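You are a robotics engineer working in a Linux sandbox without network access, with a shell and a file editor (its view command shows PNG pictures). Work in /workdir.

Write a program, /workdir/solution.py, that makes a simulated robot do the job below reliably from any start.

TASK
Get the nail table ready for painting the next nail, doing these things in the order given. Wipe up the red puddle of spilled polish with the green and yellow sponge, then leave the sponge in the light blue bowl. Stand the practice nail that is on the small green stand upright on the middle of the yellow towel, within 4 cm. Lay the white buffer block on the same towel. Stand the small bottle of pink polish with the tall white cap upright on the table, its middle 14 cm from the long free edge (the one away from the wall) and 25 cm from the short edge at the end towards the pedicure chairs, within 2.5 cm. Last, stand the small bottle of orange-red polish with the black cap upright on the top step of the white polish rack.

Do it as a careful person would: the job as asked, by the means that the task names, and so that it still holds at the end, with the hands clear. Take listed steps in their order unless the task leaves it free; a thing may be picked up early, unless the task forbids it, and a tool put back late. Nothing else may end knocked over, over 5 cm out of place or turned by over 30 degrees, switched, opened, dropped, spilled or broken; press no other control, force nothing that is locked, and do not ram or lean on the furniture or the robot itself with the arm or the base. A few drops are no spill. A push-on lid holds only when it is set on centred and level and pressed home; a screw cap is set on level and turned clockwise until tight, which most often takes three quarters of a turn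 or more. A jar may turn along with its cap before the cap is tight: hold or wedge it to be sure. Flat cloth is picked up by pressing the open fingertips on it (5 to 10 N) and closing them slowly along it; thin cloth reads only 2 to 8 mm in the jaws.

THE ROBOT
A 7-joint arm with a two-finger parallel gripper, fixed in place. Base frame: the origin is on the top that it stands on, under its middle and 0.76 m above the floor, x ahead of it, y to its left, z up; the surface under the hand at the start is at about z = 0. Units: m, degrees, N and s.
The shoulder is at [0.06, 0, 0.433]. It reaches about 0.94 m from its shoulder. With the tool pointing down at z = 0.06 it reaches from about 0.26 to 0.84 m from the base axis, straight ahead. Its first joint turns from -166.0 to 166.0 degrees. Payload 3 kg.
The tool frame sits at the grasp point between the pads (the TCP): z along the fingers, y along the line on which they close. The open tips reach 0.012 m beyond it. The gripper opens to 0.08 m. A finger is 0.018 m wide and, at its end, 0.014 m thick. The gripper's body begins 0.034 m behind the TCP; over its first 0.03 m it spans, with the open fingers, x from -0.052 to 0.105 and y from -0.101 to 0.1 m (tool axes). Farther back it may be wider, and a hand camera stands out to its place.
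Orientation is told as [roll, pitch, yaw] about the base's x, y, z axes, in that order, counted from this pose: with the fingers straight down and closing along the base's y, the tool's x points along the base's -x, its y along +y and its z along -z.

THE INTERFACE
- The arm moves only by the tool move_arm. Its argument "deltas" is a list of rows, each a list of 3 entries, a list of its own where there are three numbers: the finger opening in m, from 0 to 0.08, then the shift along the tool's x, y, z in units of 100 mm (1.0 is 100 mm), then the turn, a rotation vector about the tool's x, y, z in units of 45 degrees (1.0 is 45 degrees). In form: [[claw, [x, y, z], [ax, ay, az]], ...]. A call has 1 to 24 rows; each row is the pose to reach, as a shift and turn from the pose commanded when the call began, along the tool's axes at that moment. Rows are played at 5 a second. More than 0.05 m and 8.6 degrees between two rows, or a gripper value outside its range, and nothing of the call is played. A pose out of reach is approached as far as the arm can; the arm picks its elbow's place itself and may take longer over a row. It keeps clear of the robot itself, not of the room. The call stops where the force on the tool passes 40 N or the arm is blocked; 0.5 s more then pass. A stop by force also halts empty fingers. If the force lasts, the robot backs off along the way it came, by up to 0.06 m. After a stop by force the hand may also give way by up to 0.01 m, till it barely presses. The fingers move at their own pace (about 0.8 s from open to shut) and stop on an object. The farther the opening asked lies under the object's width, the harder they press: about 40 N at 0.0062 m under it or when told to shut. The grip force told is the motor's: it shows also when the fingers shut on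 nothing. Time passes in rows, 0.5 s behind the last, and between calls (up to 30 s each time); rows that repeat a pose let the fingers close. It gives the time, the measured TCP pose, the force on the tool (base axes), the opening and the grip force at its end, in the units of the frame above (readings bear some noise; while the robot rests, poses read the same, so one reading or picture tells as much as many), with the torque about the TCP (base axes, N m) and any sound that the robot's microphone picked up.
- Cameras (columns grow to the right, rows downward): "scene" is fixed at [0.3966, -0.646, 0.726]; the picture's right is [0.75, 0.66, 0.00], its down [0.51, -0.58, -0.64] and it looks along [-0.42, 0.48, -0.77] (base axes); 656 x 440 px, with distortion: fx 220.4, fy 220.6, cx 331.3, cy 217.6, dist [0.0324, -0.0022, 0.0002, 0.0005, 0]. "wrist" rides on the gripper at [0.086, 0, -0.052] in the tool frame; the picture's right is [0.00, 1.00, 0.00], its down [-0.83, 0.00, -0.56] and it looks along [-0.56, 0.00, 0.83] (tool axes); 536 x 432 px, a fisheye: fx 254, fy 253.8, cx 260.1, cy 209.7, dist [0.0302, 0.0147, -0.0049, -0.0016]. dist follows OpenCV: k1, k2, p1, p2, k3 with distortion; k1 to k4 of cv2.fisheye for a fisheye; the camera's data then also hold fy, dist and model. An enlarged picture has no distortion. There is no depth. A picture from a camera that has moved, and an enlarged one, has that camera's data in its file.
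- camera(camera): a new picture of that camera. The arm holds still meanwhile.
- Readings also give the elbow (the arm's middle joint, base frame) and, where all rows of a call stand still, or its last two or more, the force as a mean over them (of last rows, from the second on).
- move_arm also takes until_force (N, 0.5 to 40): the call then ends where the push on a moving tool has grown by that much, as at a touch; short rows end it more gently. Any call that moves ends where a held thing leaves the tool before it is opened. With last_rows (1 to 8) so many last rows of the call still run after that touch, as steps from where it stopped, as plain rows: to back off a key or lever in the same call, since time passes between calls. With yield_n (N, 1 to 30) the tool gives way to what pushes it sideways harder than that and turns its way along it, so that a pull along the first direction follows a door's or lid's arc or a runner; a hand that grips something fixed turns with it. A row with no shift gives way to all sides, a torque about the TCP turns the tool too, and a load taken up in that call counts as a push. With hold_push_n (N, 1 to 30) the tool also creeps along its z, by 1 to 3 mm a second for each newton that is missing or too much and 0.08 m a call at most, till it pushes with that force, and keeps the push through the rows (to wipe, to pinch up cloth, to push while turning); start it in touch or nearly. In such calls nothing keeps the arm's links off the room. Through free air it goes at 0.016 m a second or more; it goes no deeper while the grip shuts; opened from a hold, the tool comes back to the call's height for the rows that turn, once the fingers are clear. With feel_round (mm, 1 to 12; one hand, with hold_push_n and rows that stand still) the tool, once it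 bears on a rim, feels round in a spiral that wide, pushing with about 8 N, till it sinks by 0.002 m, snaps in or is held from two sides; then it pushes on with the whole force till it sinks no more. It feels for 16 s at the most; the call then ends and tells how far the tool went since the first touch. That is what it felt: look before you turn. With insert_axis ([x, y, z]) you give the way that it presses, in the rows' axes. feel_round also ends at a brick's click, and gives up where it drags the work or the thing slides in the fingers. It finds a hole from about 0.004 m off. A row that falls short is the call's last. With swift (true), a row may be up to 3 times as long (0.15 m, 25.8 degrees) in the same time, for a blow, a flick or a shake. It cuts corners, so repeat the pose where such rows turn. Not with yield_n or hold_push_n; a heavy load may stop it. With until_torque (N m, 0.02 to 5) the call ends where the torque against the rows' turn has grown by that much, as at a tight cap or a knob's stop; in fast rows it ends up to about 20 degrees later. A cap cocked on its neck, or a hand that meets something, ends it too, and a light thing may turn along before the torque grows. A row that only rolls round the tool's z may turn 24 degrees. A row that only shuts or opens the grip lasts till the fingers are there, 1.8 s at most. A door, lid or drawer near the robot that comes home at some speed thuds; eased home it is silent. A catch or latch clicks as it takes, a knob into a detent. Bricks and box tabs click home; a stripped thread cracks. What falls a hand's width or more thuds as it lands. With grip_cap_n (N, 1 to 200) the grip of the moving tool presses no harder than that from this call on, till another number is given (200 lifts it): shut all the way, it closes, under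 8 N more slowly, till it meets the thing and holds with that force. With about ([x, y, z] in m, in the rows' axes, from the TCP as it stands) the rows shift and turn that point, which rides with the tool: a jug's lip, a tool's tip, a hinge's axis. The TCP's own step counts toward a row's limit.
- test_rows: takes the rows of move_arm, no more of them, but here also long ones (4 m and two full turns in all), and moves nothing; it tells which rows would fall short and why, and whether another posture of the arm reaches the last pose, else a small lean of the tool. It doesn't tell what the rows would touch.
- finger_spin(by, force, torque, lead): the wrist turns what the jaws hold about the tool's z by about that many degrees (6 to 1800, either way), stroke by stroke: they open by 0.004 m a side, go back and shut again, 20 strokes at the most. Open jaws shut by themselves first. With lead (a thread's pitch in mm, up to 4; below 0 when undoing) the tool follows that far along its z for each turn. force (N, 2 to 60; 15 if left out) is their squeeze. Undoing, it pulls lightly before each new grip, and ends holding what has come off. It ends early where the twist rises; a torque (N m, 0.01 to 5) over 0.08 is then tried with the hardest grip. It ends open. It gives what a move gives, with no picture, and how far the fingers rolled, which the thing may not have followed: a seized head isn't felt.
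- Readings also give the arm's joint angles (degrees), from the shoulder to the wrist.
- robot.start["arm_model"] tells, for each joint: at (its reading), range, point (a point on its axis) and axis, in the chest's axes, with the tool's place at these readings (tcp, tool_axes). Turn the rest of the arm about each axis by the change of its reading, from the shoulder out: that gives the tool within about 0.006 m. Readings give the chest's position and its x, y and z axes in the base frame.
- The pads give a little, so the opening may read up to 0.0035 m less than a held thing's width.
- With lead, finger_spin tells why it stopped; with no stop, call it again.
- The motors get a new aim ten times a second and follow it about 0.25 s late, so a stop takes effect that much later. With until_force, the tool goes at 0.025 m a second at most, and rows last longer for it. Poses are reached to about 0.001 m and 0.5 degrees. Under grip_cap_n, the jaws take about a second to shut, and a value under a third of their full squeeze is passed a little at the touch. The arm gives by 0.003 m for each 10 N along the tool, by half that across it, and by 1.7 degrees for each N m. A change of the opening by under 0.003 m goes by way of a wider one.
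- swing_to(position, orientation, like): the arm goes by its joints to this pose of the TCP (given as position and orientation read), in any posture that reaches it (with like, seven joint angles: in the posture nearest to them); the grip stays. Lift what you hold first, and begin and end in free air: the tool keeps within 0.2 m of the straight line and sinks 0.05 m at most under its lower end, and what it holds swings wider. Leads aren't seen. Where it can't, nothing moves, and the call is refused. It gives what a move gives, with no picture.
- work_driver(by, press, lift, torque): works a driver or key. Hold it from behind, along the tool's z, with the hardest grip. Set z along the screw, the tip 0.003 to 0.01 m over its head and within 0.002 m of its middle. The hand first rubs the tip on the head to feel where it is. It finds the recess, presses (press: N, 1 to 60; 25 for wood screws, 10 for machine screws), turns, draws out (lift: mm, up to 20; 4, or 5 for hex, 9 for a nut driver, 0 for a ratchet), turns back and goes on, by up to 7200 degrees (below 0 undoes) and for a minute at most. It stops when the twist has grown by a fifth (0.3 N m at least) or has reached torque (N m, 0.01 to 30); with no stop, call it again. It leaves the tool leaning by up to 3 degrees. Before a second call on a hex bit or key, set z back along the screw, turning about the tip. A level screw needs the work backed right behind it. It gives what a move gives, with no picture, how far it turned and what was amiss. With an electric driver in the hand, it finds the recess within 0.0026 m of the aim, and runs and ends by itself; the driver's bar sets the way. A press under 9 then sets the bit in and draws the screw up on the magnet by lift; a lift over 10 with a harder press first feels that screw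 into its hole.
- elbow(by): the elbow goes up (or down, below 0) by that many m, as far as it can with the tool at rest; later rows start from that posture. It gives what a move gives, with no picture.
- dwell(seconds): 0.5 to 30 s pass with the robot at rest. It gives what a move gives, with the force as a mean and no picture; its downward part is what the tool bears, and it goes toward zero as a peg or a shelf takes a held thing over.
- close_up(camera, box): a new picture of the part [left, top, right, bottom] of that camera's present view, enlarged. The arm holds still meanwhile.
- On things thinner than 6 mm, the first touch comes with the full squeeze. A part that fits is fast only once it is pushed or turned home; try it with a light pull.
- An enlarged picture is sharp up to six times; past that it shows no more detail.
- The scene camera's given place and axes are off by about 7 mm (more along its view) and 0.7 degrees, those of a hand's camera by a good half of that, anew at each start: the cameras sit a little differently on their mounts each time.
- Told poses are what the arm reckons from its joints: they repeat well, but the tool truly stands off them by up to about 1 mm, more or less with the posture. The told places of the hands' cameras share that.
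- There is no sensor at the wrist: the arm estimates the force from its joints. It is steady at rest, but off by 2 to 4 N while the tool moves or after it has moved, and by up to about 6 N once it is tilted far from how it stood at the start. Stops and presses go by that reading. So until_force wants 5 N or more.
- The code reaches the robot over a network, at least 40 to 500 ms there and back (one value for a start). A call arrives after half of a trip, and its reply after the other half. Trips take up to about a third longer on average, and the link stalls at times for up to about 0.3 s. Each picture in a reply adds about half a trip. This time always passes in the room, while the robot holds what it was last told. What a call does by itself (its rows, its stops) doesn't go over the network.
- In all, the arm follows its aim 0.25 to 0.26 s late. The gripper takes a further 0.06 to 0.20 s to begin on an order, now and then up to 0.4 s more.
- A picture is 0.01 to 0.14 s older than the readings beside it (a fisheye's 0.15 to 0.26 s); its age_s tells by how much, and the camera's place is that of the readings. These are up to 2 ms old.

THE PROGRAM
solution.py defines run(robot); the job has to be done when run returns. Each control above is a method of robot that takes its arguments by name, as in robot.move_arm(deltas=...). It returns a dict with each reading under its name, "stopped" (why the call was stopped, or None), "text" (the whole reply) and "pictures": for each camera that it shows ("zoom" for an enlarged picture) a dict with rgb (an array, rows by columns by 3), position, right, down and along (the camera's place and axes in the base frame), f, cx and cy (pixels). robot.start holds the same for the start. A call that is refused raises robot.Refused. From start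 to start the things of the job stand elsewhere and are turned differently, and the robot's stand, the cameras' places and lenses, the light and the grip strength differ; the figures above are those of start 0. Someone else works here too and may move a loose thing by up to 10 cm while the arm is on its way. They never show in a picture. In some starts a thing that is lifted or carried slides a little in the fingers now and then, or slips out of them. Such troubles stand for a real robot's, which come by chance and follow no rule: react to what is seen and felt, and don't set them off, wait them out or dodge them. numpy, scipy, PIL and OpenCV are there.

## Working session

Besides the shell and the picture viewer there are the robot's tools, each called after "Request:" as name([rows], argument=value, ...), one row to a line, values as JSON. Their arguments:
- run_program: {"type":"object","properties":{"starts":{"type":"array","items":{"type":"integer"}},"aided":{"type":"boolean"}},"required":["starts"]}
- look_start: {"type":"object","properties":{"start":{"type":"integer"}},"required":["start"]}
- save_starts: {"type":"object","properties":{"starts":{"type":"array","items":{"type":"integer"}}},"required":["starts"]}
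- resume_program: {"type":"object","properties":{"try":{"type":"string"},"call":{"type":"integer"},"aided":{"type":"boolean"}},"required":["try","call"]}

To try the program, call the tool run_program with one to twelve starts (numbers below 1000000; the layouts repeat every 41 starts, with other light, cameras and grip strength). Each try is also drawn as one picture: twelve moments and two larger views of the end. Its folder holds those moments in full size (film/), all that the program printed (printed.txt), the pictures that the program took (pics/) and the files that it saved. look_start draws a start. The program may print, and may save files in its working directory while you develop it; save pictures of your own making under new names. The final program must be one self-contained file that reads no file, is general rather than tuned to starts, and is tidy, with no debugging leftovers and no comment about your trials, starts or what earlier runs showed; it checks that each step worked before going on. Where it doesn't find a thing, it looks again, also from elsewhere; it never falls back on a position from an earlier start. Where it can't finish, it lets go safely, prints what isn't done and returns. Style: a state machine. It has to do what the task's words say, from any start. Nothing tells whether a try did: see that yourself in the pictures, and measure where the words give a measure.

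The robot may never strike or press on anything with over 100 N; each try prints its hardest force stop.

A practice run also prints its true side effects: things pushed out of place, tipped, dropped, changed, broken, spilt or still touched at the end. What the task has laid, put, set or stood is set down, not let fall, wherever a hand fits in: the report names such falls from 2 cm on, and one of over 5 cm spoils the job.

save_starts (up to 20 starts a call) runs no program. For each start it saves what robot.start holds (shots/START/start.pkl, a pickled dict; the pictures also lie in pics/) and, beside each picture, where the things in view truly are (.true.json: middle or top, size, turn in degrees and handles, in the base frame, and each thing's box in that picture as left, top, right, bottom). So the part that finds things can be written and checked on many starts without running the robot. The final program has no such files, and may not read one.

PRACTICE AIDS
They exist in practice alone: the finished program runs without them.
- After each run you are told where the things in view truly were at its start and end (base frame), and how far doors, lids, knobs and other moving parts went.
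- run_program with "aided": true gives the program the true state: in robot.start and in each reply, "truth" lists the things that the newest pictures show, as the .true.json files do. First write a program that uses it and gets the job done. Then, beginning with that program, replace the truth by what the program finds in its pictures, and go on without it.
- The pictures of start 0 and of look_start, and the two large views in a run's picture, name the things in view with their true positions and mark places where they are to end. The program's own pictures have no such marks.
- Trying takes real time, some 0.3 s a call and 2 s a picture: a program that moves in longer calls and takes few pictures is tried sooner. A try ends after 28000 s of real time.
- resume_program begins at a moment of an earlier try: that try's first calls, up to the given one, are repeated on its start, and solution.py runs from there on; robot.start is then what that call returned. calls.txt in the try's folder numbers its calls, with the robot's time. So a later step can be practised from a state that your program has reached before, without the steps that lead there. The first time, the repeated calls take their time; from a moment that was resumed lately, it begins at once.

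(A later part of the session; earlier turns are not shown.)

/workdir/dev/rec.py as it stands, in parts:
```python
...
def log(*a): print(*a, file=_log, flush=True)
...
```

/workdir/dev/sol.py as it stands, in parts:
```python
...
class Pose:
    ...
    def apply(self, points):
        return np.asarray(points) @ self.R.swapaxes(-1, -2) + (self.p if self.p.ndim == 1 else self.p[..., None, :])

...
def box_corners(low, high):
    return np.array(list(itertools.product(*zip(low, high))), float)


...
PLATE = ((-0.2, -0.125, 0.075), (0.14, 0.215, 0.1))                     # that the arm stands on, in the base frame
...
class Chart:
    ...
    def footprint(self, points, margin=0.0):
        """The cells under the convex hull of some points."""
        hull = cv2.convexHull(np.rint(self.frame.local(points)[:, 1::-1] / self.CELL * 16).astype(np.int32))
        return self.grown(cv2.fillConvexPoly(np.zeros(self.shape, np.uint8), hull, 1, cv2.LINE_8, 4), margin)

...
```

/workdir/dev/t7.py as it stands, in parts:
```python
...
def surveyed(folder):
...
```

Request:
run_program(starts=[57,66,74,65,56,55,70,78,46,62], aided=true)

```text
start 57: the program ran to its end; ended at 303 s after 200 calls; force stops 1, the hardest at 40 N; side effects: none; picture: runs/022_start57/film.png
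truly, at the start (base frame, m): sponge middle [0.299, -0.18, 0.016]; soak bowl middle [0.191, -0.327, 0.028], turned -179.0 degrees; practice nail on the green stand middle [0.327, 0.131, 0.013], turned -15.0 degrees; yellow hand towel middle [0.287, 0.582, 0.003], its own corners [[0.133, 0.432, 0.003], [0.415, 0.427, 0.003], [0.431, 0.714, 0.003], [0.148, 0.72, 0.003]], 100% lying open; pink polish middle [0.2, 0.1, 0.025], turned -90.0 degrees; nail table top [0.255, 0.025, 0.0], turned 0.0 degrees; coral polish middle [0.26, 0.03, 0.025], turned -70.0 degrees; top step of the polish rack top [0.562, 0.008, 0.061], turned 16.0 degrees; nail lamp key middle [0.36, 0.3, 0.099], slid to -0.0 (shut 0.0, open 0.002); nail lamp middle [0.4, 0.3, 0.049], turned 0.0 degrees; nail lamp plug middle [0.624, 0.47, 0.2], turned -90.0 degrees; massage lotion pump middle [0.561, 0.54, 0.156], slid to -0.0 (shut 0.0, open 0.013); nail lamp cord middle [0.584, 0.407, 0.036]; black polish brush cap middle [0.466, 0.116, 0.054], turned -71.0 degrees; black polish middle [0.466, 0.116, 0.037], turned -71.0 degrees; massage lotion bottle middle [0.575, 0.54, 0.061], turned -90.0 degrees
truly, at the end (base frame, m): sponge middle [0.192, -0.327, 0.036]; soak bowl middle [0.191, -0.327, 0.028], turned -179.0 degrees; practice nail on the green stand middle [0.29, 0.587, 0.018], turned 40.0 degrees; yellow hand towel middle [0.288, 0.581, 0.003], its own corners [[0.133, 0.432, 0.003], [0.415, 0.427, 0.003], [0.43, 0.714, 0.004], [0.149, 0.718, 0.003]], 100% lying open; white buffer block middle [0.22, 0.59, 0.018], turned 121.0 degrees; pink polish middle [0.02, 0.499, 0.025], turned -31.0 degrees; nail table top [0.255, 0.025, 0.0], turned 0.0 degrees; coral polish middle [0.534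, 0.114, 0.087], turned 48.0 degrees; top step of the polish rack top [0.562, 0.008, 0.061], turned 16.0 degrees; nail brush middle [0.05, -0.4, 0.017], turned 0.0 degrees; sanitiser spray trigger middle [0.404, -0.49, 0.18], turned to -0.0 degrees (shut 0.0, open 20.0); black emery board middle [0.05, -0.5, 0.002], turned 0.0 degrees; practice nail on the black stand middle [0.209, -0.21, 0.013], turned 0.0 degrees; cotton swab middle [0.325, -0.303, 0.003], turned 8.0 degrees; cotton swab middle [0.325, -0.282, 0.003], turned 4.0 degrees; cotton swab middle [0.325, -0.26, 0.003], turned 0.0 degrees
truly, parts that move: nail lamp key slides from 0 (shut) to 2 (open) mm: -0 at the start, -0 to -0 on the way, -0 at the end; massage lotion pump slides from 0 (shut) to 13 (open) mm: -0 at the start, -0 to -0 on the way, -0 at the end; sanitiser spray trigger turns from 0 (shut) to 20 (open) degrees: -0 at the start, -0 to -0 on the way, -0 at the end; dial turns from 0 (shut) to 355 (open) degrees: 0 at the start, 0 to 0 on the way, 0 at the end
GRIP: the pink polish has left the fingers
The table is ready.

start 66: the program ran to its end; ended at 153 s after 100 calls; force stops 0; side effects: sponge was laid on the spill, not wiped over it; picture: runs/022_start66/film.png
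truly, at the start (base frame, m): sponge middle [0.106, -0.177, 0.016]; soak bowl middle [0.25, -0.468, 0.028], turned 95.0 degrees; practice nail on the green stand middle [0.423, 0.106, 0.013], turned -57.0 degrees; yellow hand towel middle [0.287, 0.582, 0.003], its own corners [[0.133, 0.432, 0.003], [0.415, 0.427, 0.003], [0.431, 0.714, 0.003], [0.148, 0.72, 0.003]], 100% lying open; white buffer block middle [0.202, 0.376, 0.013], turned -93.0 degrees; pink polish middle [0.2, 0.1, 0.025], turned -90.0 degrees; nail table top [0.255, 0.025, 0.0], turned 0.0 degrees; coral polish middle [0.26, 0.03, 0.025], turned -70.0 degrees; top step of the polish rack top [0.585, -0.06, 0.061], turned 0.0 degrees; nail lamp key middle [0.36, 0.3, 0.099], slid to -0.0 (shut 0.0, open 0.002); massage lotion pump middle [0.561, 0.54, 0.156], slid to -0.0 (shut 0.0, open 0.013); nail lamp middle [0.4, 0.3, 0.049], turned 0.0 degrees; nail lamp plug middle [0.624, 0.47, 0.2], turned -90.0 degrees; lotion cup middle [0.46, 0.7, 0.025], turned 0.0 degrees; massage lotion bottle middle [0.575, 0.54, 0.061], turned -90.0 degrees; nail lamp cord middle [0.584, 0.407, 0.036]
truly, at the end (base frame, m): sponge middle [0.111, -0.173, 0.016]; soak bowl middle [0.25, -0.468, 0.028], turned 95.0 degrees; practice nail on the green stand middle [0.423, 0.106, 0.013], turned -57.0 degrees; yellow hand towel middle [0.287, 0.582, 0.003], its own corners [[0.133, 0.432, 0.003], [0.415, 0.427, 0.003], [0.431, 0.714, 0.003], [0.148, 0.72, 0.003]], 100% lying open; white buffer block middle [0.202, 0.376, 0.013], turned -93.0 degrees; pink polish middle [0.2, 0.1, 0.025], turned -90.0 degrees; nail table top [0.255, 0.025, 0.0], turned 0.0 degrees; coral polish middle [0.26, 0.03, 0.025], turned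 -70.0 degrees; top step of the polish rack top [0.585, -0.06, 0.061], turned 0.0 degrees; sanitiser spray trigger middle [0.404, -0.49, 0.18], turned to -0.0 degrees (shut 0.0, open 20.0); polish remover cap middle [0.57, -0.3, 0.124], turned -90.0 degrees; plum polish brush cap middle [0.523, -0.19, 0.054], turned -90.0 degrees; cotton swab middle [0.325, -0.26, 0.003], turned 0.0 degrees; cotton swab middle [0.325, -0.282, 0.003], turned 4.0 degrees; remover dish middle [0.42, -0.29, 0.017], turned 0.0 degrees; cotton swab middle [0.325, -0.303, 0.003], turned 8.0 degrees
truly, parts that move: nail lamp key slides from 0 (shut) to 2 (open) mm: -0 at the start, -0 to -0 on the way, -0 at the end; massage lotion pump slides from 0 (shut) to 13 (open) mm: -0 at the start, -0 to -0 on the way, -0 at the end; sanitiser spray trigger turns from 0 (shut) to 20 (open) degrees: -0 at the start, -0 to -0 on the way, -0 at the end
REACH: the hand has no room to take the sponge
REACH: the hand has no room to take the sponge
REACH: the hand has no room to take the sponge
REACH: the hand has no room to take the sponge
REACH: the hand has no room to take the sponge
REACH: the hand has no room to take the sponge
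REACH: the hand has no room to take the sponge
REACH: the hand has no room to take the sponge
REACH: the hand has no room to take the sponge
Not done: wipe up the puddle; leave the sponge in the bowl; stand the practice nail on the middle of the towel; lay the buffer block on the towel; stand the pink polish at its place; stand the orange-red polish on the rack's top step.

start 74: the program ran to its end; ended at 401 s after 249 calls; force stops 0; side effects: none; picture: runs/022_start74/film.png
truly, at the start (base frame, m): sponge middle [0.069, -0.191, 0.016]; soak bowl middle [0.0, -0.337, 0.028], turned 33.0 degrees; practice nail on the green stand middle [0.408, 0.005, 0.013], turned -69.0 degrees; yellow hand towel middle [0.756, 0.35, 0.003], its own corners [[0.541, 0.353, 0.003], [0.737, 0.15, 0.003], [0.951, 0.342, 0.003], [0.755, 0.546, 0.003]], 100% lying open; white buffer block middle [0.274, 0.231, 0.013], turned 86.0 degrees; pink polish middle [0.354, 0.071, 0.025], turned -135.0 degrees; nail table top [0.339, -0.021, 0.0], turned -45.0 degrees; coral polish middle [0.346, -0.021, 0.025], turned -115.0 degrees; top step of the polish rack top [0.513, -0.314, 0.061], turned -45.0 degrees; black polish brush cap middle [0.561, -0.179, 0.054], turned -133.0 degrees; coral polish brush cap middle [0.346, -0.021, 0.042], turned -115.0 degrees; nail lamp key middle [0.608, 0.099, 0.099], slid to -0.0 (shut 0.0, open 0.002); white polish brush cap middle [0.515, -0.225, 0.054], turned -129.0 degrees; taupe polish brush cap middle [0.542, -0.288, 0.104], turned -140.0 degrees; pink polish brush cap middle [0.354, 0.071, 0.042], turned -135.0 degrees; black polish middle [0.561, -0.179, 0.037], turned -133.0 degrees
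truly, at the end (base frame, m): sponge middle [0.001, -0.337, 0.036]; soak bowl middle [0.0, -0.337, 0.028], turned 33.0 degrees; practice nail on the green stand middle [0.765, 0.348, 0.018], turned 160.0 degrees; yellow hand towel middle [0.756, 0.35, 0.003], its own corners [[0.541, 0.353, 0.003], [0.737, 0.15, 0.003], [0.95, 0.342, 0.004], [0.755, 0.546, 0.003]], 100% lying open; white buffer block middle [0.666, 0.358, 0.018], turned 71.0 degrees; pink polish middle [0.51, 0.479, 0.025], turned -98.0 degrees; nail table top [0.339, -0.021, 0.0], turned -45.0 degrees; coral polish middle [0.589, -0.241, 0.087], turned 53.0 degrees; top step of the polish rack top [0.513, -0.314, 0.061], turned -45.0 degrees; sanitiser spray trigger middle [0.081, -0.491, 0.18], turned to -0.0 degrees (shut 0.0, open 20.0); pumice stone middle [-0.12, -0.446, 0.016], turned -25.0 degrees; sanitiser spray middle [0.103, -0.513, 0.112], turned -45.0 degrees; nail brush middle [-0.106, -0.177, 0.017], turned -45.0 degrees; black emery board middle [-0.177, -0.248, 0.002], turned -45.0 degrees; practice nail on the blue stand middle [0.156, -0.41, 0.013], turned -45.0 degrees; spa disinfectant cap middle [0.209, -0.59, 0.174], turned -135.0 degrees
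truly, parts that move: nail lamp key slides from 0 (shut) to 2 (open) mm: -0 at the start, -0 to -0 on the way, -0 at the end; sanitiser spray trigger turns from 0 (shut) to 20 (open) degrees: -0 at the start, -0 to -0 on the way, -0 at the end; massage lotion pump slides from 0 (shut) to 13 (open) mm: -0 at the start, -0 to -0 on the way, -0 at the end; dial turns from 0 (shut) to 355 (open) degrees: 0 at the start, 0 to 0 on the way, 0 at the end
REACH: the practice nail is seen at a new place each time
REACH: the practice nail is seen at a new place each time
The table is ready.

start 65: the program ran to its end; ended at 366 s after 186 calls; force stops 0; side effects: none; picture: runs/022_start65/film.png
truly, at the start (base frame, m): sponge middle [0.122, -0.168, 0.016]; soak bowl middle [0.258, -0.331, 0.028], turned -95.0 degrees; practice nail on the green stand middle [0.34, 0.26, 0.013], turned -10.0 degrees; yellow hand towel middle [0.287, 0.682, 0.003], its own corners [[0.133, 0.532, 0.003], [0.415, 0.527, 0.003], [0.431, 0.814, 0.003], [0.148, 0.82, 0.003]], 100% lying open; white buffer block middle [0.196, 0.303, 0.013], turned 100.0 degrees; pink polish middle [0.2, 0.2, 0.025], turned -90.0 degrees; nail table top [0.255, 0.125, 0.0], turned 0.0 degrees; coral polish middle [0.26, 0.13, 0.025], turned -70.0 degrees; top step of the polish rack top [0.585, 0.04, 0.061], turned 0.0 degrees; nail lamp key middle [0.36, 0.4, 0.099], slid to -0.0 (shut 0.0, open 0.002); black polish brush cap middle [0.523, 0.17, 0.054], turned -88.0 degrees; nail lamp middle [0.4, 0.4, 0.049], turned 0.0 degrees; taupe polish brush cap middle [0.587, 0.08, 0.104], turned -95.0 degrees; white polish brush cap middle [0.523, 0.105, 0.054], turned -84.0 degrees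; black polish middle [0.523, 0.17, 0.037], turned -88.0 degrees; taupe polish middle [0.587, 0.08, 0.087], turned -95.0 degrees
truly, at the end (base frame, m): sponge middle [0.258, -0.331, 0.036]; soak bowl middle [0.258, -0.331, 0.028], turned -95.0 degrees; practice nail on the green stand middle [0.292, 0.689, 0.018], turned 22.0 degrees; yellow hand towel middle [0.288, 0.682, 0.003], its own corners [[0.134, 0.533, 0.003], [0.415, 0.527, 0.003], [0.431, 0.814, 0.003], [0.148, 0.82, 0.003]], 100% lying open; white buffer block middle [0.216, 0.627, 0.018], turned 89.0 degrees; nail table top [0.255, 0.125, 0.0], turned 0.0 degrees; coral polish middle [0.585, 0.149, 0.087], turned 69.0 degrees; top step of the polish rack top [0.585, 0.04, 0.061], turned 0.0 degrees; sanitiser spray trigger middle [0.404, -0.39, 0.18], turned to -0.0 degrees (shut 0.0, open 20.0); sanitiser spray middle [0.435, -0.39, 0.112], turned 0.0 degrees; spa disinfectant cap middle [0.565, -0.37, 0.174], turned -90.0 degrees; practice nail on the blue stand middle [0.4, -0.28, 0.013], turned 0.0 degrees; pumice stone middle [0.23, -0.5, 0.016], turned 20.0 degrees; cotton swab middle [0.325, -0.203, 0.003], turned 8.0 degrees; cotton swab middle [0.325, -0.182, 0.003], turned 4.0 degrees; nail brush middle [0.05, -0.3, 0.017], turned 0.0 degrees
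truly, parts that move: nail lamp key slides from 0 (shut) to 2 (open) mm: -0 at the start, -0 to -0 on the way, -0 at the end; sanitiser spray trigger turns from 0 (shut) to 20 (open) degrees: -0 at the start, -0 to -0 on the way, -0 at the end; massage lotion pump slides from 0 (shut) to 13 (open) mm: -0 at the start, -0 to -0 on the way, -0 at the end; dial turns from 0 (shut) to 355 (open) degrees: 0 at the start, 0 to 0 on the way, 0 at the end
The table is ready.

start 56: the program ran to its end; ended at 344 s after 198 calls; force stops 0; side effects: none; picture: runs/022_start56/film.png
truly, at the start (base frame, m): sponge middle [0.09, -0.174, 0.016]; soak bowl middle [0.266, -0.437, 0.028], turned -6.0 degrees; practice nail on the green stand middle [0.333, 0.091, 0.013], turned -156.0 degrees; yellow hand towel middle [0.287, 0.582, 0.003], its own corners [[0.133, 0.432, 0.003], [0.415, 0.427, 0.003], [0.431, 0.714, 0.003], [0.148, 0.72, 0.003]], 100% lying open; white buffer block middle [0.142, 0.347, 0.013], turned -7.0 degrees; pink polish middle [0.2, 0.1, 0.025], turned -90.0 degrees; nail table top [0.255, 0.025, 0.0], turned 0.0 degrees; coral polish middle [0.26, 0.03, 0.025], turned -70.0 degrees; top step of the polish rack top [0.585, -0.06, 0.061], turned 0.0 degrees; nail lamp plug middle [0.624, 0.47, 0.2], turned -90.0 degrees; nail lamp key middle [0.36, 0.3, 0.099], slid to -0.0 (shut 0.0, open 0.002); massage lotion pump middle [0.561, 0.54, 0.156], slid to -0.0 (shut 0.0, open 0.013); nail lamp middle [0.4, 0.3, 0.049], turned 0.0 degrees; nail lamp cord middle [0.584, 0.407, 0.036]; massage lotion bottle middle [0.575, 0.54, 0.061], turned -90.0 degrees; black polish brush cap middle [0.523, 0.07, 0.054], turned -88.0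 degrees
truly, at the end (base frame, m): sponge middle [0.267, -0.437, 0.036]; soak bowl middle [0.266, -0.437, 0.028], turned -6.0 degrees; practice nail on the green stand middle [0.292, 0.585, 0.018], turned -112.0 degrees; yellow hand towel middle [0.287, 0.582, 0.003], its own corners [[0.133, 0.432, 0.003], [0.415, 0.427, 0.003], [0.431, 0.714, 0.003], [0.148, 0.72, 0.003]], 100% lying open; white buffer block middle [0.228, 0.661, 0.018], turned -4.0 degrees; pink polish middle [0.022, 0.499, 0.025], turned -23.0 degrees; nail table top [0.255, 0.025, 0.0], turned 0.0 degrees; coral polish middle [0.588, 0.043, 0.087], turned 94.0 degrees; top step of the polish rack top [0.585, -0.06, 0.061], turned 0.0 degrees; sanitiser spray trigger middle [0.404, -0.49, 0.18], turned to -0.0 degrees (shut 0.0, open 20.0); cotton swab middle [0.325, -0.303, 0.003], turned 8.0 degrees; practice nail on the black stand middle [0.209, -0.21, 0.013], turned 0.0 degrees; cotton swab middle [0.325, -0.282, 0.003], turned 4.0 degrees; cotton swab middle [0.325, -0.26, 0.003], turned 0.0 degrees; nail brush middle [0.05, -0.4, 0.017], turned 0.0 degrees; sanitiser spray middle [0.435, -0.49, 0.112], turned 0.0 degrees
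truly, parts that move: nail lamp key slides from 0 (shut) to 2 (open) mm: -0 at the start, -0 to -0 on the way, -0 at the end; massage lotion pump slides from 0 (shut) to 13 (open) mm: -0 at the start, -0 to -0 on the way, -0 at the end; sanitiser spray trigger turns from 0 (shut) to 20 (open) degrees: -0 at the start, -0 to -0 on the way, -0 at the end; dial turns from 0 (shut) to 355 (open) degrees: 0 at the start, 0 to 0 on the way, 0 at the end
The table is ready.

start 55: the program ran to its end; ended at 276 s after 174 calls; force stops 0; side effects: none; picture: runs/022_start55/film.png
truly, at the start (base frame, m): sponge middle [0.095, -0.262, 0.016]; soak bowl middle [0.258, -0.544, 0.028], turned -6.0 degrees; practice nail on the green stand middle [0.436, -0.051, 0.013], turned -96.0 degrees; yellow hand towel middle [0.287, 0.482, 0.003], its own corners [[0.133, 0.332, 0.003], [0.415, 0.327, 0.003], [0.431, 0.614, 0.003], [0.148, 0.62, 0.003]], 100% lying open; white buffer block middle [0.277, 0.06, 0.013], turned 7.0 degrees; pink polish middle [0.2, 0.0, 0.025], turned -90.0 degrees; nail table top [0.255, -0.075, 0.0], turned 0.0 degrees; coral polish middle [0.26, -0.07, 0.025], turned -70.0 degrees; top step of the polish rack top [0.585, -0.16, 0.061], turned 0.0 degrees; nail lamp plug middle [0.624, 0.37, 0.2], turned -90.0 degrees; nail lamp key middle [0.36, 0.2, 0.099], slid to -0.0 (shut 0.0, open 0.002); nail lamp middle [0.4, 0.2, 0.049], turned 0.0 degrees; massage lotion pump middle [0.561, 0.44, 0.156], slid to -0.0 (shut 0.0, open 0.013); nail lamp cord middle [0.584, 0.307, 0.036]; massage lotion bottle middle [0.575, 0.44, 0.061], turned -90.0 degrees; black polish brush cap middle [0.523, -0.03, 0.054], turned -88.0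 degrees
truly, at the end (base frame, m): sponge middle [0.258, -0.545, 0.036]; soak bowl middle [0.258, -0.544, 0.028], turned -6.0 degrees; practice nail on the green stand middle [0.289, 0.488, 0.018], turned -20.0 degrees; yellow hand towel middle [0.287, 0.482, 0.003], its own corners [[0.133, 0.332, 0.003], [0.415, 0.327, 0.003], [0.431, 0.614, 0.003], [0.149, 0.62, 0.003]], 100% lying open; white buffer block middle [0.228, 0.561, 0.018], turned 83.0 degrees; pink polish middle [0.021, 0.398, 0.025], turned 8.0 degrees; nail table top [0.255, -0.075, 0.0], turned 0.0 degrees; coral polish middle [0.584, -0.052, 0.087], turned 116.0 degrees; top step of the polish rack top [0.585, -0.16, 0.061], turned 0.0 degrees; practice nail on the black stand middle [0.209, -0.31, 0.013], turned 0.0 degrees; practice nail on the grey stand middle [0.197, -0.235, 0.013], turned 0.0 degrees; sanitiser spray trigger middle [0.404, -0.59, 0.18], turned to -0.0 degrees (shut 0.0, open 20.0); cotton swab middle [0.325, -0.36, 0.003], turned 0.0 degrees; cotton swab middle [0.325, -0.382, 0.003], turned 4.0 degrees; cotton swab middle [0.325, -0.403, 0.003], turned 8.0 degrees; practice nail on the gold stand middle [0.185, -0.16, 0.013], turned 0.0 degrees
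truly, parts that move: nail lamp key slides from 0 (shut) to 2 (open) mm: -0 at the start, -0 to -0 on the way, -0 at the end; massage lotion pump slides from 0 (shut) to 13 (open) mm: -0 at the start, -0 to -0 on the way, -0 at the end; sanitiser spray trigger turns from 0 (shut) to 20 (open) degrees: -0 at the start, -0 to -0 on the way, -0 at the end; dial turns from 0 (shut) to 355 (open) degrees: 0 at the start, 0 to 0 on the way, 0 at the end
The table is ready.

start 70: the program ran to its end; ended at 304 s after 179 calls; force stops 0; side effects: none; picture: runs/022_start70/film.png
truly, at the start (base frame, m): sponge middle [0.136, -0.187, 0.016]; soak bowl middle [0.258, -0.326, 0.028], turned -103.0 degrees; practice nail on the green stand middle [0.345, 0.191, 0.013], turned 75.0 degrees; yellow hand towel middle [0.287, 0.682, 0.003], its own corners [[0.133, 0.532, 0.003], [0.415, 0.527, 0.003], [0.431, 0.814, 0.003], [0.148, 0.82, 0.003]], 100% lying open; white buffer block middle [0.167, 0.286, 0.013], turned -136.0 degrees; pink polish middle [0.2, 0.2, 0.025], turned -90.0 degrees; nail table top [0.255, 0.125, 0.0], turned 0.0 degrees; coral polish middle [0.26, 0.13, 0.025], turned -70.0 degrees; top step of the polish rack top [0.585, 0.04, 0.061], turned 0.0 degrees; black polish brush cap middle [0.523, 0.17, 0.054], turned -88.0 degrees; taupe polish brush cap middle [0.587, 0.08, 0.104], turned -95.0 degrees; white polish brush cap middle [0.523, 0.105, 0.054], turned -84.0 degrees; coral polish brush cap middle [0.26, 0.13, 0.042], turned -70.0 degrees; mint polish brush cap middle [0.523, 0.04, 0.054], turned -101.0 degrees; teal polish brush cap middle [0.587, 0.025, 0.104], turned -94.0 degrees; taupe polish middle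 [0.587, 0.08, 0.087], turned -95.0 degrees
truly, at the end (base frame, m): sponge middle [0.258, -0.326, 0.037]; soak bowl middle [0.258, -0.326, 0.028], turned -103.0 degrees; practice nail on the green stand middle [0.293, 0.687, 0.018], turned 109.0 degrees; yellow hand towel middle [0.287, 0.682, 0.003], its own corners [[0.133, 0.532, 0.003], [0.415, 0.527, 0.003], [0.431, 0.814, 0.003], [0.148, 0.82, 0.003]], 100% lying open; white buffer block middle [0.289, 0.619, 0.018], turned 147.0 degrees; pink polish middle [0.022, 0.598, 0.025], turned -51.0 degrees; nail table top [0.255, 0.125, 0.0], turned 0.0 degrees; coral polish middle [0.588, 0.146, 0.087], turned 88.0 degrees; top step of the polish rack top [0.585, 0.04, 0.061], turned 0.0 degrees; sanitiser spray trigger middle [0.404, -0.39, 0.18], turned to -0.0 degrees (shut 0.0, open 20.0); sanitiser spray middle [0.435, -0.39, 0.112], turned 0.0 degrees; spa disinfectant cap middle [0.565, -0.37, 0.174], turned -90.0 degrees; practice nail on the blue stand middle [0.4, -0.28, 0.013], turned 0.0 degrees; cotton swab middle [0.325, -0.203, 0.003], turned 8.0 degrees; cotton swab middle [0.325, -0.182, 0.003], turned 4.0 degrees; cotton swab middle [0.325, -0.16, 0.003], turned 0.0 degrees
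truly, parts that move: nail lamp key slides from 0 (shut) to 2 (open) mm: -0 at the start, -0 to -0 on the way, -0 at the end; sanitiser spray trigger turns from 0 (shut) to 20 (open) degrees: -0 at the start, -0 to -0 on the way, -0 at the end; massage lotion pump slides from 0 (shut) to 13 (open) mm: -0 at the start, -0 to -0 on the way, -0 at the end; dial turns from 0 (shut) to 355 (open) degrees: 0 at the start, 0 to 0 on the way, 0 at the end
The table is ready.

start 78: the program ran to its end; ended at 287 s after 170 calls; force stops 0; side effects: none; picture: runs/022_start78/film.png
truly, at the start (base frame, m): sponge middle [0.281, 0.025, 0.016]; soak bowl middle [0.24, -0.247, 0.028], turned -75.0 degrees; practice nail on the green stand middle [0.447, 0.325, 0.013], turned -93.0 degrees; yellow hand towel middle [0.287, 0.782, 0.003], its own corners [[0.133, 0.632, 0.003], [0.415, 0.627, 0.003], [0.431, 0.914, 0.003], [0.148, 0.92, 0.003]], 100% lying open; white buffer block middle [0.111, 0.417, 0.013], turned -144.0 degrees; pink polish middle [0.2, 0.3, 0.025], turned -90.0 degrees; nail table top [0.255, 0.225, 0.0], turned 0.0 degrees; coral polish middle [0.26, 0.23, 0.025], turned -70.0 degrees; top step of the polish rack top [0.585, 0.14, 0.061], turned 0.0 degrees; black polish brush cap middle [0.523, 0.27, 0.054], turned -88.0 degrees; coral polish brush cap middle [0.26, 0.23, 0.042], turned -70.0 degrees; nail lamp key middle [0.36, 0.5, 0.099], slid to -0.0 (shut 0.0, open 0.002); white polish brush cap middle [0.523, 0.205, 0.054], turned -84.0 degrees; pink polish brush cap middle [0.2, 0.3, 0.042], turned -90.0 degrees; black polish middle [0.523, 0.27, 0.037], turned -88.0 degrees; taupe polish brush cap middle [0.587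, 0.18, 0.104], turned -95.0 degrees
truly, at the end (base frame, m): sponge middle [0.241, -0.247, 0.037]; soak bowl middle [0.24, -0.247, 0.028], turned -75.0 degrees; practice nail on the green stand middle [0.289, 0.782, 0.018], turned 71.0 degrees; yellow hand towel middle [0.287, 0.782, 0.003], its own corners [[0.133, 0.632, 0.003], [0.415, 0.627, 0.003], [0.431, 0.914, 0.003], [0.148, 0.92, 0.003]], 100% lying open; white buffer block middle [0.218, 0.725, 0.018], turned -154.0 degrees; pink polish middle [0.019, 0.698, 0.025], turned -61.0 degrees; coral polish middle [0.587, 0.246, 0.087], turned 61.0 degrees; top step of the polish rack top [0.585, 0.14, 0.061], turned 0.0 degrees; sanitiser spray trigger middle [0.404, -0.29, 0.18], turned to -0.0 degrees (shut 0.0, open 20.0); sanitiser spray middle [0.435, -0.29, 0.112], turned 0.0 degrees; spa disinfectant cap middle [0.565, -0.27, 0.174], turned -90.0 degrees; pumice stone middle [0.23, -0.4, 0.016], turned 20.0 degrees; practice nail on the blue stand middle [0.4, -0.18, 0.013], turned 0.0 degrees; spa disinfectant middle [0.565, -0.27, 0.089], turned -90.0 degrees; salt tub lid middle [0.556, -0.4, 0.081], turned -90.0 degrees; teaspoon middle [0.41, -0.43, 0.007], turned 10.0 degrees
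truly, parts that move: nail lamp key slides from 0 (shut) to 2 (open) mm: -0 at the start, -0 to -0 on the way, -0 at the end; sanitiser spray trigger turns from 0 (shut) to 20 (open) degrees: -0 at the start, -0 to -0 on the way, -0 at the end; massage lotion pump slides from 0 (shut) to 13 (open) mm: -0 at the start, -0 to -0 on the way, -0 at the end; dial turns from 0 (shut) to 355 (open) degrees: 0 at the start, 0 to 0 on the way, 0 at the end
The table is ready.

start 46: the program ran to its end; ended at 324 s after 179 calls; force stops 0; side effects: none; picture: runs/022_start46/film.png
truly, at the start (base frame, m): sponge middle [0.119, -0.229, 0.016]; soak bowl middle [0.285, -0.446, 0.028], turned 174.0 degrees; practice nail on the green stand middle [0.379, 0.153, 0.013], turned -132.0 degrees; yellow hand towel middle [0.287, 0.582, 0.003], its own corners [[0.133, 0.432, 0.003], [0.415, 0.427, 0.003], [0.431, 0.714, 0.003], [0.148, 0.72, 0.003]], 100% lying open; white buffer block middle [0.207, 0.372, 0.013], turned 154.0 degrees; pink polish middle [0.2, 0.1, 0.025], turned -90.0 degrees; nail table top [0.255, 0.025, 0.0], turned 0.0 degrees; coral polish middle [0.26, 0.03, 0.025], turned -70.0 degrees; top step of the polish rack top [0.585, -0.06, 0.061], turned 0.0 degrees; nail lamp key middle [0.36, 0.3, 0.099], slid to -0.0 (shut 0.0, open 0.002); nail lamp plug middle [0.624, 0.47, 0.2], turned -90.0 degrees; nail lamp middle [0.4, 0.3, 0.049], turned 0.0 degrees; massage lotion pump middle [0.561, 0.54, 0.156], slid to -0.0 (shut 0.0, open 0.013); nail lamp cord middle [0.584, 0.407, 0.036]; massage lotion bottle middle [0.575, 0.54, 0.061], turned -90.0 degrees; black polish brush cap middle [0.523, 0.07, 0.054], turned -88.0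 degrees
truly, at the end (base frame, m): sponge middle [0.285, -0.446, 0.036]; soak bowl middle [0.285, -0.446, 0.028], turned 173.0 degrees; practice nail on the green stand middle [0.291, 0.588, 0.018], turned -33.0 degrees; yellow hand towel middle [0.287, 0.582, 0.003], its own corners [[0.133, 0.432, 0.003], [0.415, 0.427, 0.003], [0.431, 0.714, 0.003], [0.148, 0.72, 0.003]], 100% lying open; white buffer block middle [0.292, 0.657, 0.018], turned 149.0 degrees; nail table top [0.255, 0.025, 0.0], turned 0.0 degrees; coral polish middle [0.585, 0.048, 0.087], turned 85.0 degrees; top step of the polish rack top [0.585, -0.06, 0.061], turned 0.0 degrees; sanitiser spray trigger middle [0.404, -0.49, 0.18], turned to -0.0 degrees (shut 0.0, open 20.0); cotton swab middle [0.325, -0.303, 0.003], turned 8.0 degrees; cotton swab middle [0.325, -0.282, 0.003], turned 4.0 degrees; cotton swab middle [0.325, -0.26, 0.003], turned 0.0 degrees; practice nail on the black stand middle [0.209, -0.21, 0.013], turned 0.0 degrees; sanitiser spray middle [0.435, -0.49, 0.112], turned 0.0 degrees; remover dish middle [0.42, -0.29, 0.017], turned 0.0 degrees; practice nail on the blue stand middle [0.4, -0.38, 0.013], turned 0.0 degrees
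truly, parts that move: nail lamp key slides from 0 (shut) to 2 (open) mm: -0 at the start, -0 to -0 on the way, -0 at the end; massage lotion pump slides from 0 (shut) to 13 (open) mm: -0 at the start, -0 to -0 on the way, -0 at the end; sanitiser spray trigger turns from 0 (shut) to 20 (open) degrees: -0 at the start, -0 to -0 on the way, -0 at the end; dial turns from 0 (shut) to 355 (open) degrees: 0 at the start, 0 to 0 on the way, 0 at the end
The table is ready.

start 62: the program ran to its end; ended at 320 s after 163 calls; force stops 0; side effects: none; picture: runs/022_start62/film.png
truly, at the start (base frame, m): sponge middle [0.413, 0.012, 0.016]; soak bowl middle [0.243, -0.242, 0.028], turned 21.0 degrees; practice nail on the green stand middle [0.297, 0.311, 0.013], turned -18.0 degrees; yellow hand towel middle [0.287, 0.782, 0.003], its own corners [[0.133, 0.632, 0.003], [0.415, 0.627, 0.003], [0.431, 0.914, 0.003], [0.148, 0.92, 0.003]], 100% lying open; white buffer block middle [0.057, 0.579, 0.013], turned -50.0 degrees; pink polish middle [0.2, 0.3, 0.025], turned -90.0 degrees; nail table top [0.255, 0.225, 0.0], turned 0.0 degrees; coral polish middle [0.26, 0.23, 0.025], turned -70.0 degrees; top step of the polish rack top [0.585, 0.14, 0.061], turned 0.0 degrees; pink polish brush cap middle [0.2, 0.3, 0.042], turned -90.0 degrees; coral polish brush cap middle [0.26, 0.23, 0.042], turned -70.0 degrees; nail lamp key middle [0.36, 0.5, 0.099], slid to -0.0 (shut 0.0, open 0.002); practice nail on the gold stand middle [0.185, 0.14, 0.013], turned 0.0 degrees; nail lamp middle [0.4, 0.5, 0.049], turned 0.0 degrees; black polish brush cap middle [0.523, 0.27, 0.054], turned -88.0 degrees; practice nail on the grey stand middle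 [0.197, 0.065, 0.013], turned 0.0 degrees
truly, at the end (base frame, m): sponge middle [0.243, -0.242, 0.036]; soak bowl middle [0.243, -0.242, 0.028], turned 21.0 degrees; practice nail on the green stand middle [0.287, 0.782, 0.018], turned -168.0 degrees; yellow hand towel middle [0.287, 0.782, 0.003], its own corners [[0.133, 0.632, 0.003], [0.415, 0.627, 0.003], [0.431, 0.914, 0.003], [0.148, 0.92, 0.003]], 100% lying open; white buffer block middle [0.217, 0.727, 0.018], turned -64.0 degrees; pink polish middle [0.019, 0.703, 0.025], turned -58.0 degrees; nail table top [0.255, 0.225, 0.0], turned 0.0 degrees; coral polish middle [0.584, 0.246, 0.087], turned 92.0 degrees; top step of the polish rack top [0.585, 0.14, 0.061], turned 0.0 degrees; sanitiser spray trigger middle [0.404, -0.29, 0.18], turned to -0.0 degrees (shut 0.0, open 20.0); pumice stone middle [0.23, -0.4, 0.016], turned 20.0 degrees; sanitiser spray middle [0.435, -0.29, 0.112], turned 0.0 degrees; black emery board middle [0.05, -0.3, 0.002], turned 0.0 degrees; spa disinfectant cap middle [0.565, -0.27, 0.174], turned -90.0 degrees; nail brush middle [0.05, -0.2, 0.017], turned 0.0 degrees; teaspoon middle [0.41, -0.43, 0.007], turned 10.0 degrees
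truly, parts that move: nail lamp key slides from 0 (shut) to 2 (open) mm: -0 at the start, -0 to -0 on the way, -0 at the end; sanitiser spray trigger turns from 0 (shut) to 20 (open) degrees: -0 at the start, -0 to -0 on the way, -0 at the end; massage lotion pump slides from 0 (shut) to 13 (open) mm: -0 at the start, -0 to -0 on the way, -0 at the end; dial turns from 0 (shut) to 355 (open) degrees: 0 at the start, 0 to 0 on the way, 0 at the end
The table is ready.
```

```bash
cd /workdir; cat > dev/sl <<'EOF'
#!/bin/bash
# sl folder from_call to_call : short log
awk -v a=$2 -v b=$3 '{ if ($1 ~ /^[0-9]+$/) n=$1; if (n>=a && n<=b) print }' /workdir/runs/$1/log.txt | grep -v ' camera$\|^  path' | sed 's/move_//; s/ cpu=.*//; s/  */ /g; s/; the commanded.*//; s/stopped in row/STOP/; s/the force on the tool changed.*//; s/q=\[[^]]*\]//; s/ t=[0-9]*//' | cut -c1-175
EOF
chmod +x dev/sl; dev/sl 022_start66 30 62 | grep -v swing; echo; grep -n '!!!\|40 N' runs/022_start57/log.txt runs/022_start74/log.txt | cut -c1-200
```

```text
 find sponge n=1 score=0.98 [ 0.106 -0.177 0. ] yaw=1 up=1.00 err [-0.2 0. ] 
 32 2 p=[ 0.1306 -0.1951 0.0855] F=[ 0.2 -0.6 1.4] gap=0.0000  
 find sponge n=1 score=0.98 [ 0.105 -0.177 0. ] yaw=-178 up=1.00 err [-0.7 0.3] 
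DRAG [sponge]
 34 1 p=[ 0.1273 -0.1937 0.0745] F=[-1.6 2.1 2.2] gap=0.0000  
 35 11 p=[ 0.1206 -0.1882 0.043 ] F=[-1.7 2.3 1.5] gap=0.0000  {'until_force': 5} STOP 10: 
 inhand [-1. -0. 33. 0.]
 36 10 p=[ 0.135 -0.1555 0.0394] F=[-3.5 -3.5 7.1] gap=0.0000  {'hold_push_n': 6, 'until_force': 20} 
 inhand [ 0. -7. 28. 0.]
 37 5 p=[ 0.1533 -0.1702 0.1145] F=[-2.4 0.8 -1.4] gap=0.0000  
 38 2 p=[ 0.1534 -0.1703 0.1143] F=[-2.1 0.9 -0.8] gap=0.0801  
 find sponge n=1 score=0.96 [ 0.121 -0.148 0. ] yaw=1 up=1.00 err [ 0. -0.4] 
REACH [sponge]
 plan p=[ 0.151 -0.136 0.046] az=-56 r=0.16 tw=22 tilt=35 cost=102 hold None open 0.0 DRAG [-0.0111 -0.0332 0. ] clear [0.0098]
 find sponge n=1 score=0.94 [ 0.121 -0.148 0. ] yaw=-178 up=1.00 err [ 0.3 -0.4] 
 44 2 p=[ 0.1536 -0.1477 0.0857] F=[-1.9 0.3 2.5] gap=0.0000  
 find sponge n=1 score=0.88 [ 0.122 -0.149 0. ] yaw=-178 up=1.00 err [ 0.6 -0.7] 
DRAG [sponge]
 46 1 p=[ 0.1536 -0.145 0.0752] F=[-1.5 0.6 -0.2] gap=0.0000  
 47 12 p=[ 0.1509 -0.1352 0.0443] F=[-1.6 -0.6 0.8] gap=0.0000  {'until_force': 5} STOP 10: 
 inhand [-21. -32. 20. 0.]
 48 10 p=[ 0.1384 -0.1583 0.0338] F=[1.2 5.4 7.7] gap=0.0000  {'hold_push_n': 6, 'until_force': 20} 
 inhand [-10. -26. 15. 0.]
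 49 5 p=[ 0.143 -0.1826 0.1083] F=[-0.4 1.5 -1.8] gap=0.0000  
 truth: sponge [ 0.113 -0.163 0.016] -> [ 0.111 -0.173 0.016] tilt None
 50 2 p=[ 0.1429 -0.1826 0.1081] F=[-0.3 1.3 -0.9] gap=0.0798  
 find sponge n=1 score=0.98 [ 0.111 -0.173 0. ] yaw=12 up=1.00 err [-0.2 -0.4] 
REACH [sponge]
!!! Trouble('the hand has no room to take the sponge')
RECOVER [sponge]
 52 2 p=[ 0.143 -0.1826 0.1081] F=[-1. 0.9 -0.7] gap=0.0798  
 53 3 p=[ 0.1456 -0.1981 0.1576] F=[-3. 0.1 0.1] gap=0.0798  
SEARCH [sponge]
 chosen p=[ 0.125 -0.252 0.201] az=-75 r=0.26 tw=5 tilt=20 clear [0.0784]
 chosen p=[ 0.001 -0.266 0.161] az=-102 r=0.27 tw=38 tilt=40 clear [0.08]
 find sponge n=2 score=0.97 [ 0.11 -0.173 0. ] yaw=12 up=1.00 err [-1.2 0.2] 
REACH [sponge]
!!! Trouble('the hand has no room to take the sponge')
RECOVER [sponge]
 58 2 p=[ 0.0008 -0.2661 0.1615] F=[-1.1 -0.8 -0.5] gap=0.0798  
 59 1 p=[-0.0019 -0.2684 0.1708] F=[-0.9 0.8 -2.3] gap=0.0798  
SEARCH [sponge]
 chosen p=[ 0.124 -0.251 0.201] az=-76 r=0.26 tw=4 tilt=20 clear [0.075]
 chosen p=[ 0.253 -0.172 0.161] az=-42 r=0.26 tw=-42 tilt=40 clear [0.08]

runs/022_start57/log.txt:177:   95 move_ 17 t=149 p=[-0.0418  0.2757  0.0403] F=[-0.4  0.2  0. ] gap=0.0018 q=[ 98  35   6 145  22  34   5] {'hold_push_n': 6, 'until_force': 20} stopped in row 8: the 
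runs/022_start57/log.txt:231:!!! Trouble('the pink polish has left the fingers')
runs/022_start74/log.txt:180:!!! Trouble('the practice nail is seen at a new place each time')
runs/022_start74/log.txt:231:!!! Trouble('the practice nail is seen at a new place each time')
```

```bash
cd /workdir; grep -m1 'plan ' runs/022_start66/log.txt; dev/sl 022_start57 86 104 | grep -v swing;  dev/sl 022_start57 118 150 | grep -v swing; echo; dev/sl 022_start74 75 110 | grep -v swing | cut -c1-120
```

```text
  plan p=[ 0.12  -0.188  0.046] az=-72 r=0.20 tw=-33 tilt=35 cost=136 hold None open 0.0  DRAG [0.0172 0.0305 0.    ] clear [0.0288]
 86 5 p=[-0.0275 0.2783 0.1164] F=[-0.3 -0.1 0.2] gap=0.0000  
 87 2 p=[-0.0275 0.278 0.1163] F=[-0.2 0.1 -0.7] gap=0.0447  
 find buffer block n=1 score=0.98 [-0.026 0.257 0. ] yaw=156 up=1.00 err [0. 1.4] tyaw=156
REACH [buffer block]
 plan p=[-0.04 0.263 0.04 ] az=111 r=0.28 tw=35 tilt=35 cost=45 hold None open 0.0 DRAG [-0.0096 0.0895 0. ] clear [0.0233]
 find buffer block n=1 score=0.98 [-0.025 0.257 0. ] yaw=156 up=1.00 err [0.7 1.2] tyaw=156
 91 2 p=[-0.0359 0.2753 0.0801] F=[-1.5 -1.8 1.4] gap=0.0276  
 find buffer block n=1 score=0.98 [-0.026 0.257 0. ] yaw=156 up=1.00 err [0.3 1.3] tyaw=156
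DRAG [buffer block]
 93 1 p=[-0.0372 0.2715 0.0686] F=[-0.3 0.2 -0.2] gap=0.0000  
 inhand [-22. -15. 53. 0.]
 94 11 p=[-0.04 0.263 0.0399] F=[0.4 0.7 1.5] gap=0.0000  {'until_force': 5} STOP 9: 
 inhand [-13. -15. 25. 0.]
 95 17 p=[-0.0418 0.2757 0.0403] F=[-0.4 0.2 0. ] gap=0.0018  {'hold_push_n': 6, 'until_force': 20} STOP 8: the force on the tool passed its limit at 40 N (the readings are fr
 96 5 p=[-0.0355 0.2989 0.1163] F=[-0.9 -0.1 0. ] gap=0.0000  
 97 2 p=[-0.0355 0.299 0.1162] F=[-1.4 0.4 0.1] gap=0.0447  
 find buffer block n=1 score=0.98 [-0.026 0.273 0. ] yaw=157 up=1.00 err [0.5 1.3] tyaw=157
REACH [buffer block]
 plan p=[-0.04 0.279 0.016] az=110 r=0.30 tw=-12 tilt=40 cost=16 hold [0.015 0. 0.0165] open 0.063 clear [0.0204]
 find buffer block n=1 score=0.98 [-0.027 0.273 0. ] yaw=157 up=1.00 err [0.3 0.8] tyaw=157
 103 2 p=[-0.0484 0.291 0.0552] F=[-0.9 -0.5 0. ] gap=0.0636  
 find buffer block n=1 score=0.97 [-0.027 0.273 0. ] yaw=157 up=1.00 err [0.3 1.2] tyaw=157
GRIP [buffer block]
 find pink polish n=1 score=0.84 [0.201 0.101 0. ] yaw=103 up=1.00 err [1.1 1.2] tyaw=-90
 122 2 p=[0.2151 0.097 0.0978] F=[-0.7 0.1 0.9] gap=0.0417  
 find pink polish n=1 score=0.93 [0.201 0.101 0. ] yaw=103 up=1.00 err [0.7 1.1] tyaw=-90
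GRIP [pink polish]
 124 9 p=[0.2007 0.1009 0.0579] F=[-1.3 1.7 1.1] gap=0.0417  {'until_force': 7} 
 125 2 p=[0.2006 0.101 0.058 ] F=[-0.3 1.9 0.6] gap=0.0210  {'grip_cap_n': 20} 
 inhand [-21. 0. 26. 2.]
 126 5 p=[0.2268 0.0926 0.1336] F=[-0.2 0.5 -1.7] gap=0.0000  STOP 5: the held thing left the tool
 truth: pink polish [0.2 0.101 0.025] -> [0.211 0.1 0.025] tilt 0
!!! Trouble('the pink polish has left the fingers')
RECOVER [pink polish]
 127 2 p=[0.2268 0.0926 0.1335] F=[-0.4 0.5 -1. ] gap=0.0417  
 128 2 p=[0.2355 0.0901 0.1582] F=[-0.3 0.6 1.4] gap=0.0417  
SEARCH [pink polish]
 chosen p=[0.301 0.119 0.201] az=26 r=0.27 tw=6 tilt=20 clear [0.0775]
 chosen p=[0.291 0.116 0.205] az=27 r=0.26 tw=-173 tilt=-20 clear [0.08]
 find pink polish n=2 score=0.87 [0.213 0.101 0. ] yaw=16 up=1.00 err [1.7 1.1] tyaw=-89
REACH [pink polish]
 plan p=[0.213 0.101 0.058] az=33 r=0.18 tw=-179 tilt=-40 cost=6 hold [0. 0. 0.058] open 0.042 clear [0.0126]
 find pink polish n=1 score=0.94 [0.214 0.101 0. ] yaw=-18 up=1.00 err [2.8 1.1] tyaw=-89
 139 2 p=[0.226 0.1094 0.0976] F=[-2.2 1.6 0.9] gap=0.0417  
 find pink polish n=1 score=0.93 [0.214 0.101 0. ] yaw=-18 up=1.00 err [3.1 0.9] tyaw=-89
GRIP [pink polish]
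 141 9 p=[0.2146 0.1008 0.0583] F=[-1. -0.2 0.2] gap=0.0417  {'until_force': 7} 
 142 2 p=[0.2147 0.1008 0.0583] F=[-0.4 -0.8 0.5] gap=0.0210  {'grip_cap_n': 20} 
 inhand [19. -1. 27. 1.]
 143 5 p=[0.2379 0.1157 0.1338] F=[-0.3 0.6 1.4] gap=0.0210  
CARRY [pink polish]
 chosen p=[0.022 0.503 0.058] az=94 r=0.50 tw=-176 tilt=-40 clear [0.0685]
SET_DOWN [pink polish]
 148 3 p=[0.0207 0.5135 0.0864] F=[-0.3 -0.8 -0.4] gap=0.0210  
 149 13 p=[0.0213 0.5027 0.0582] F=[-0.5 0.9 0.5] gap=0.0210  {'until_force': 5} STOP 11: 
 150 2 p=[0.0213 0.5027 0.0582] F=[ 0. 0.3 -0.2] gap=0.0369  

 75 5 p=[-0.0047 -0.3503 0.1188] F=[0.9 1.5 0.4] gap=0.0717  
CHECK_PLACE [sponge]
 find sponge n=1 score=0.94 [ 0.002 -0.337 0.021] yaw=-115 up=1.00 err [1.3 0.4] 
REACH [practice nail]
 plan p=[0.409 0.004 0.024] az=1 r=0.35 tw=-169 tilt=-20 cost=8 hold [0. 0. 0.024] open 0.048 clear [0.02]
 find practice nail n=1 score=0.91 [0.407 0.005 0. ] yaw=-61 up=1.00 err [-0.5 -0.2] tyaw=-69
 82 2 p=[0.4143 0.0051 0.0652] F=[-0.3 0.3 1.1] gap=0.0479  
 find practice nail n=1 score=0.88 [0.407 0.004 0. ] yaw=76 up=1.00 err [-1. -0.7] tyaw=-69
 84 2 p=[0.4212 0.0055 0.1053] F=[-1. -0.1 0.9] gap=0.0479  
 plan p=[0.407 0.004 0.024] az=1 r=0.35 tw=-75 tilt=10 cost=6 hold [0. 0. 0.024] open 0.036 clear [0.008]
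 find practice nail n=1 score=0.91 [0.409 0.005 0. ] yaw=-73 up=1.00 err [0.7 0.5] tyaw=-69
 plan p=[0.409 0.005 0.024] az=1 r=0.35 tw=-166 tilt=-20 cost=8 hold [0. 0. 0.024] open 0.048 clear [0.0215]
 find practice nail n=1 score=0.91 [0.408 0.005 0. ] yaw=-59 up=1.00 err [-0.3 0. ] tyaw=-69
 95 2 p=[0.4153 0.0049 0.0653] F=[ 1.1 -1. 1.1] gap=0.0479  
 find practice nail n=1 score=0.88 [0.407 0.004 0. ] yaw=72 up=1.00 err [-0.6 -0.7] tyaw=-69
 97 3 p=[0.4215 0.0051 0.1048] F=[0.9 1.6 1.1] gap=0.0479  
 plan p=[0.407 0.004 0.024] az=1 r=0.35 tw=-161 tilt=-20 cost=8 hold [0. 0. 0.024] open 0.043 clear [0.0215]
 find practice nail n=1 score=0.92 [0.408 0.005 0. ] yaw=-58 up=1.00 err [-0.2 -0.5] tyaw=-69
!!! Trouble('the practice nail is seen at a new place each time')
RECOVER [practice nail]
 100 2 p=[0.4207 0.0002 0.1027] F=[-0.9 0.2 3.2] gap=0.0479  
 101 3 p=[ 0.4301 -0.0033 0.159 ] F=[0.1 0.2 1. ] gap=0.0479  
SEARCH [practice nail]
 chosen p=[0.41 0.01 0.216] az=2 r=0.35 tw=-58 tilt=0 clear [0.08]
 chosen p=[0.477 0.004 0.205] az=1 r=0.42 tw=-179 tilt=-20 clear [0.07]
 find practice nail n=2 score=0.86 [0.408 0.005 0. ] yaw=-71 up=1.00 err [ 0. -0.] tyaw=-69
REACH [practice nail]
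 plan p=[0.408 0.005 0.024] az=1 r=0.35 tw=-168 tilt=-20 cost=8 hold [0. 0. 0.024] open 0.048 clear [0.0215]
 find practice nail n=1 score=0.91 [0.408 0.005 0. ] yaw=-60 up=1.00 err [-0.4 -0.3] tyaw=-69
 110 2 p=[0.4151 0.004 0.0651] F=[0.1 0. 1.9] gap=0.0479  
```

```bash
cd /workdir; cat > dev/x.py <<'EOF'
from t7 import *
ims=[]
for f in ('runs/022_start66','runs/022_start57','runs/022_start74','runs/022_start70'):
    j=surveyed(f); sc=j.scene; ch=sc.chart; views=j.views
    im=cv2.applyColorMap((sc.clutter/.22*255).clip(0,255).astype(np.uint8),cv2.COLORMAP_JET); im[sc.clutter==0]=255
    im[(sc.clutter==0)&sc.litter]=150
    for th,p in sc.poses.items(): m=ch.footprint(p.apply(th.points)); im[m&~ndimage.binary_erosion(m)]=(0,140,0)
    m=ch.footprint(box_corners(*PLATE)); im[m&~ndimage.binary_erosion(m)]=0
    ims.append(cv2.resize(im[75:265,25:390][::-1,::-1],None,fx=2,fy=2,interpolation=0))
cv2.imwrite('dev/m.png',np.vstack([np.hstack(ims[:2]),np.hstack(ims[2:])]))
EOF
python dev/x.py 2>&1 | grep -v 'Warn\|find\|cal '
```

```text
(no output)
```

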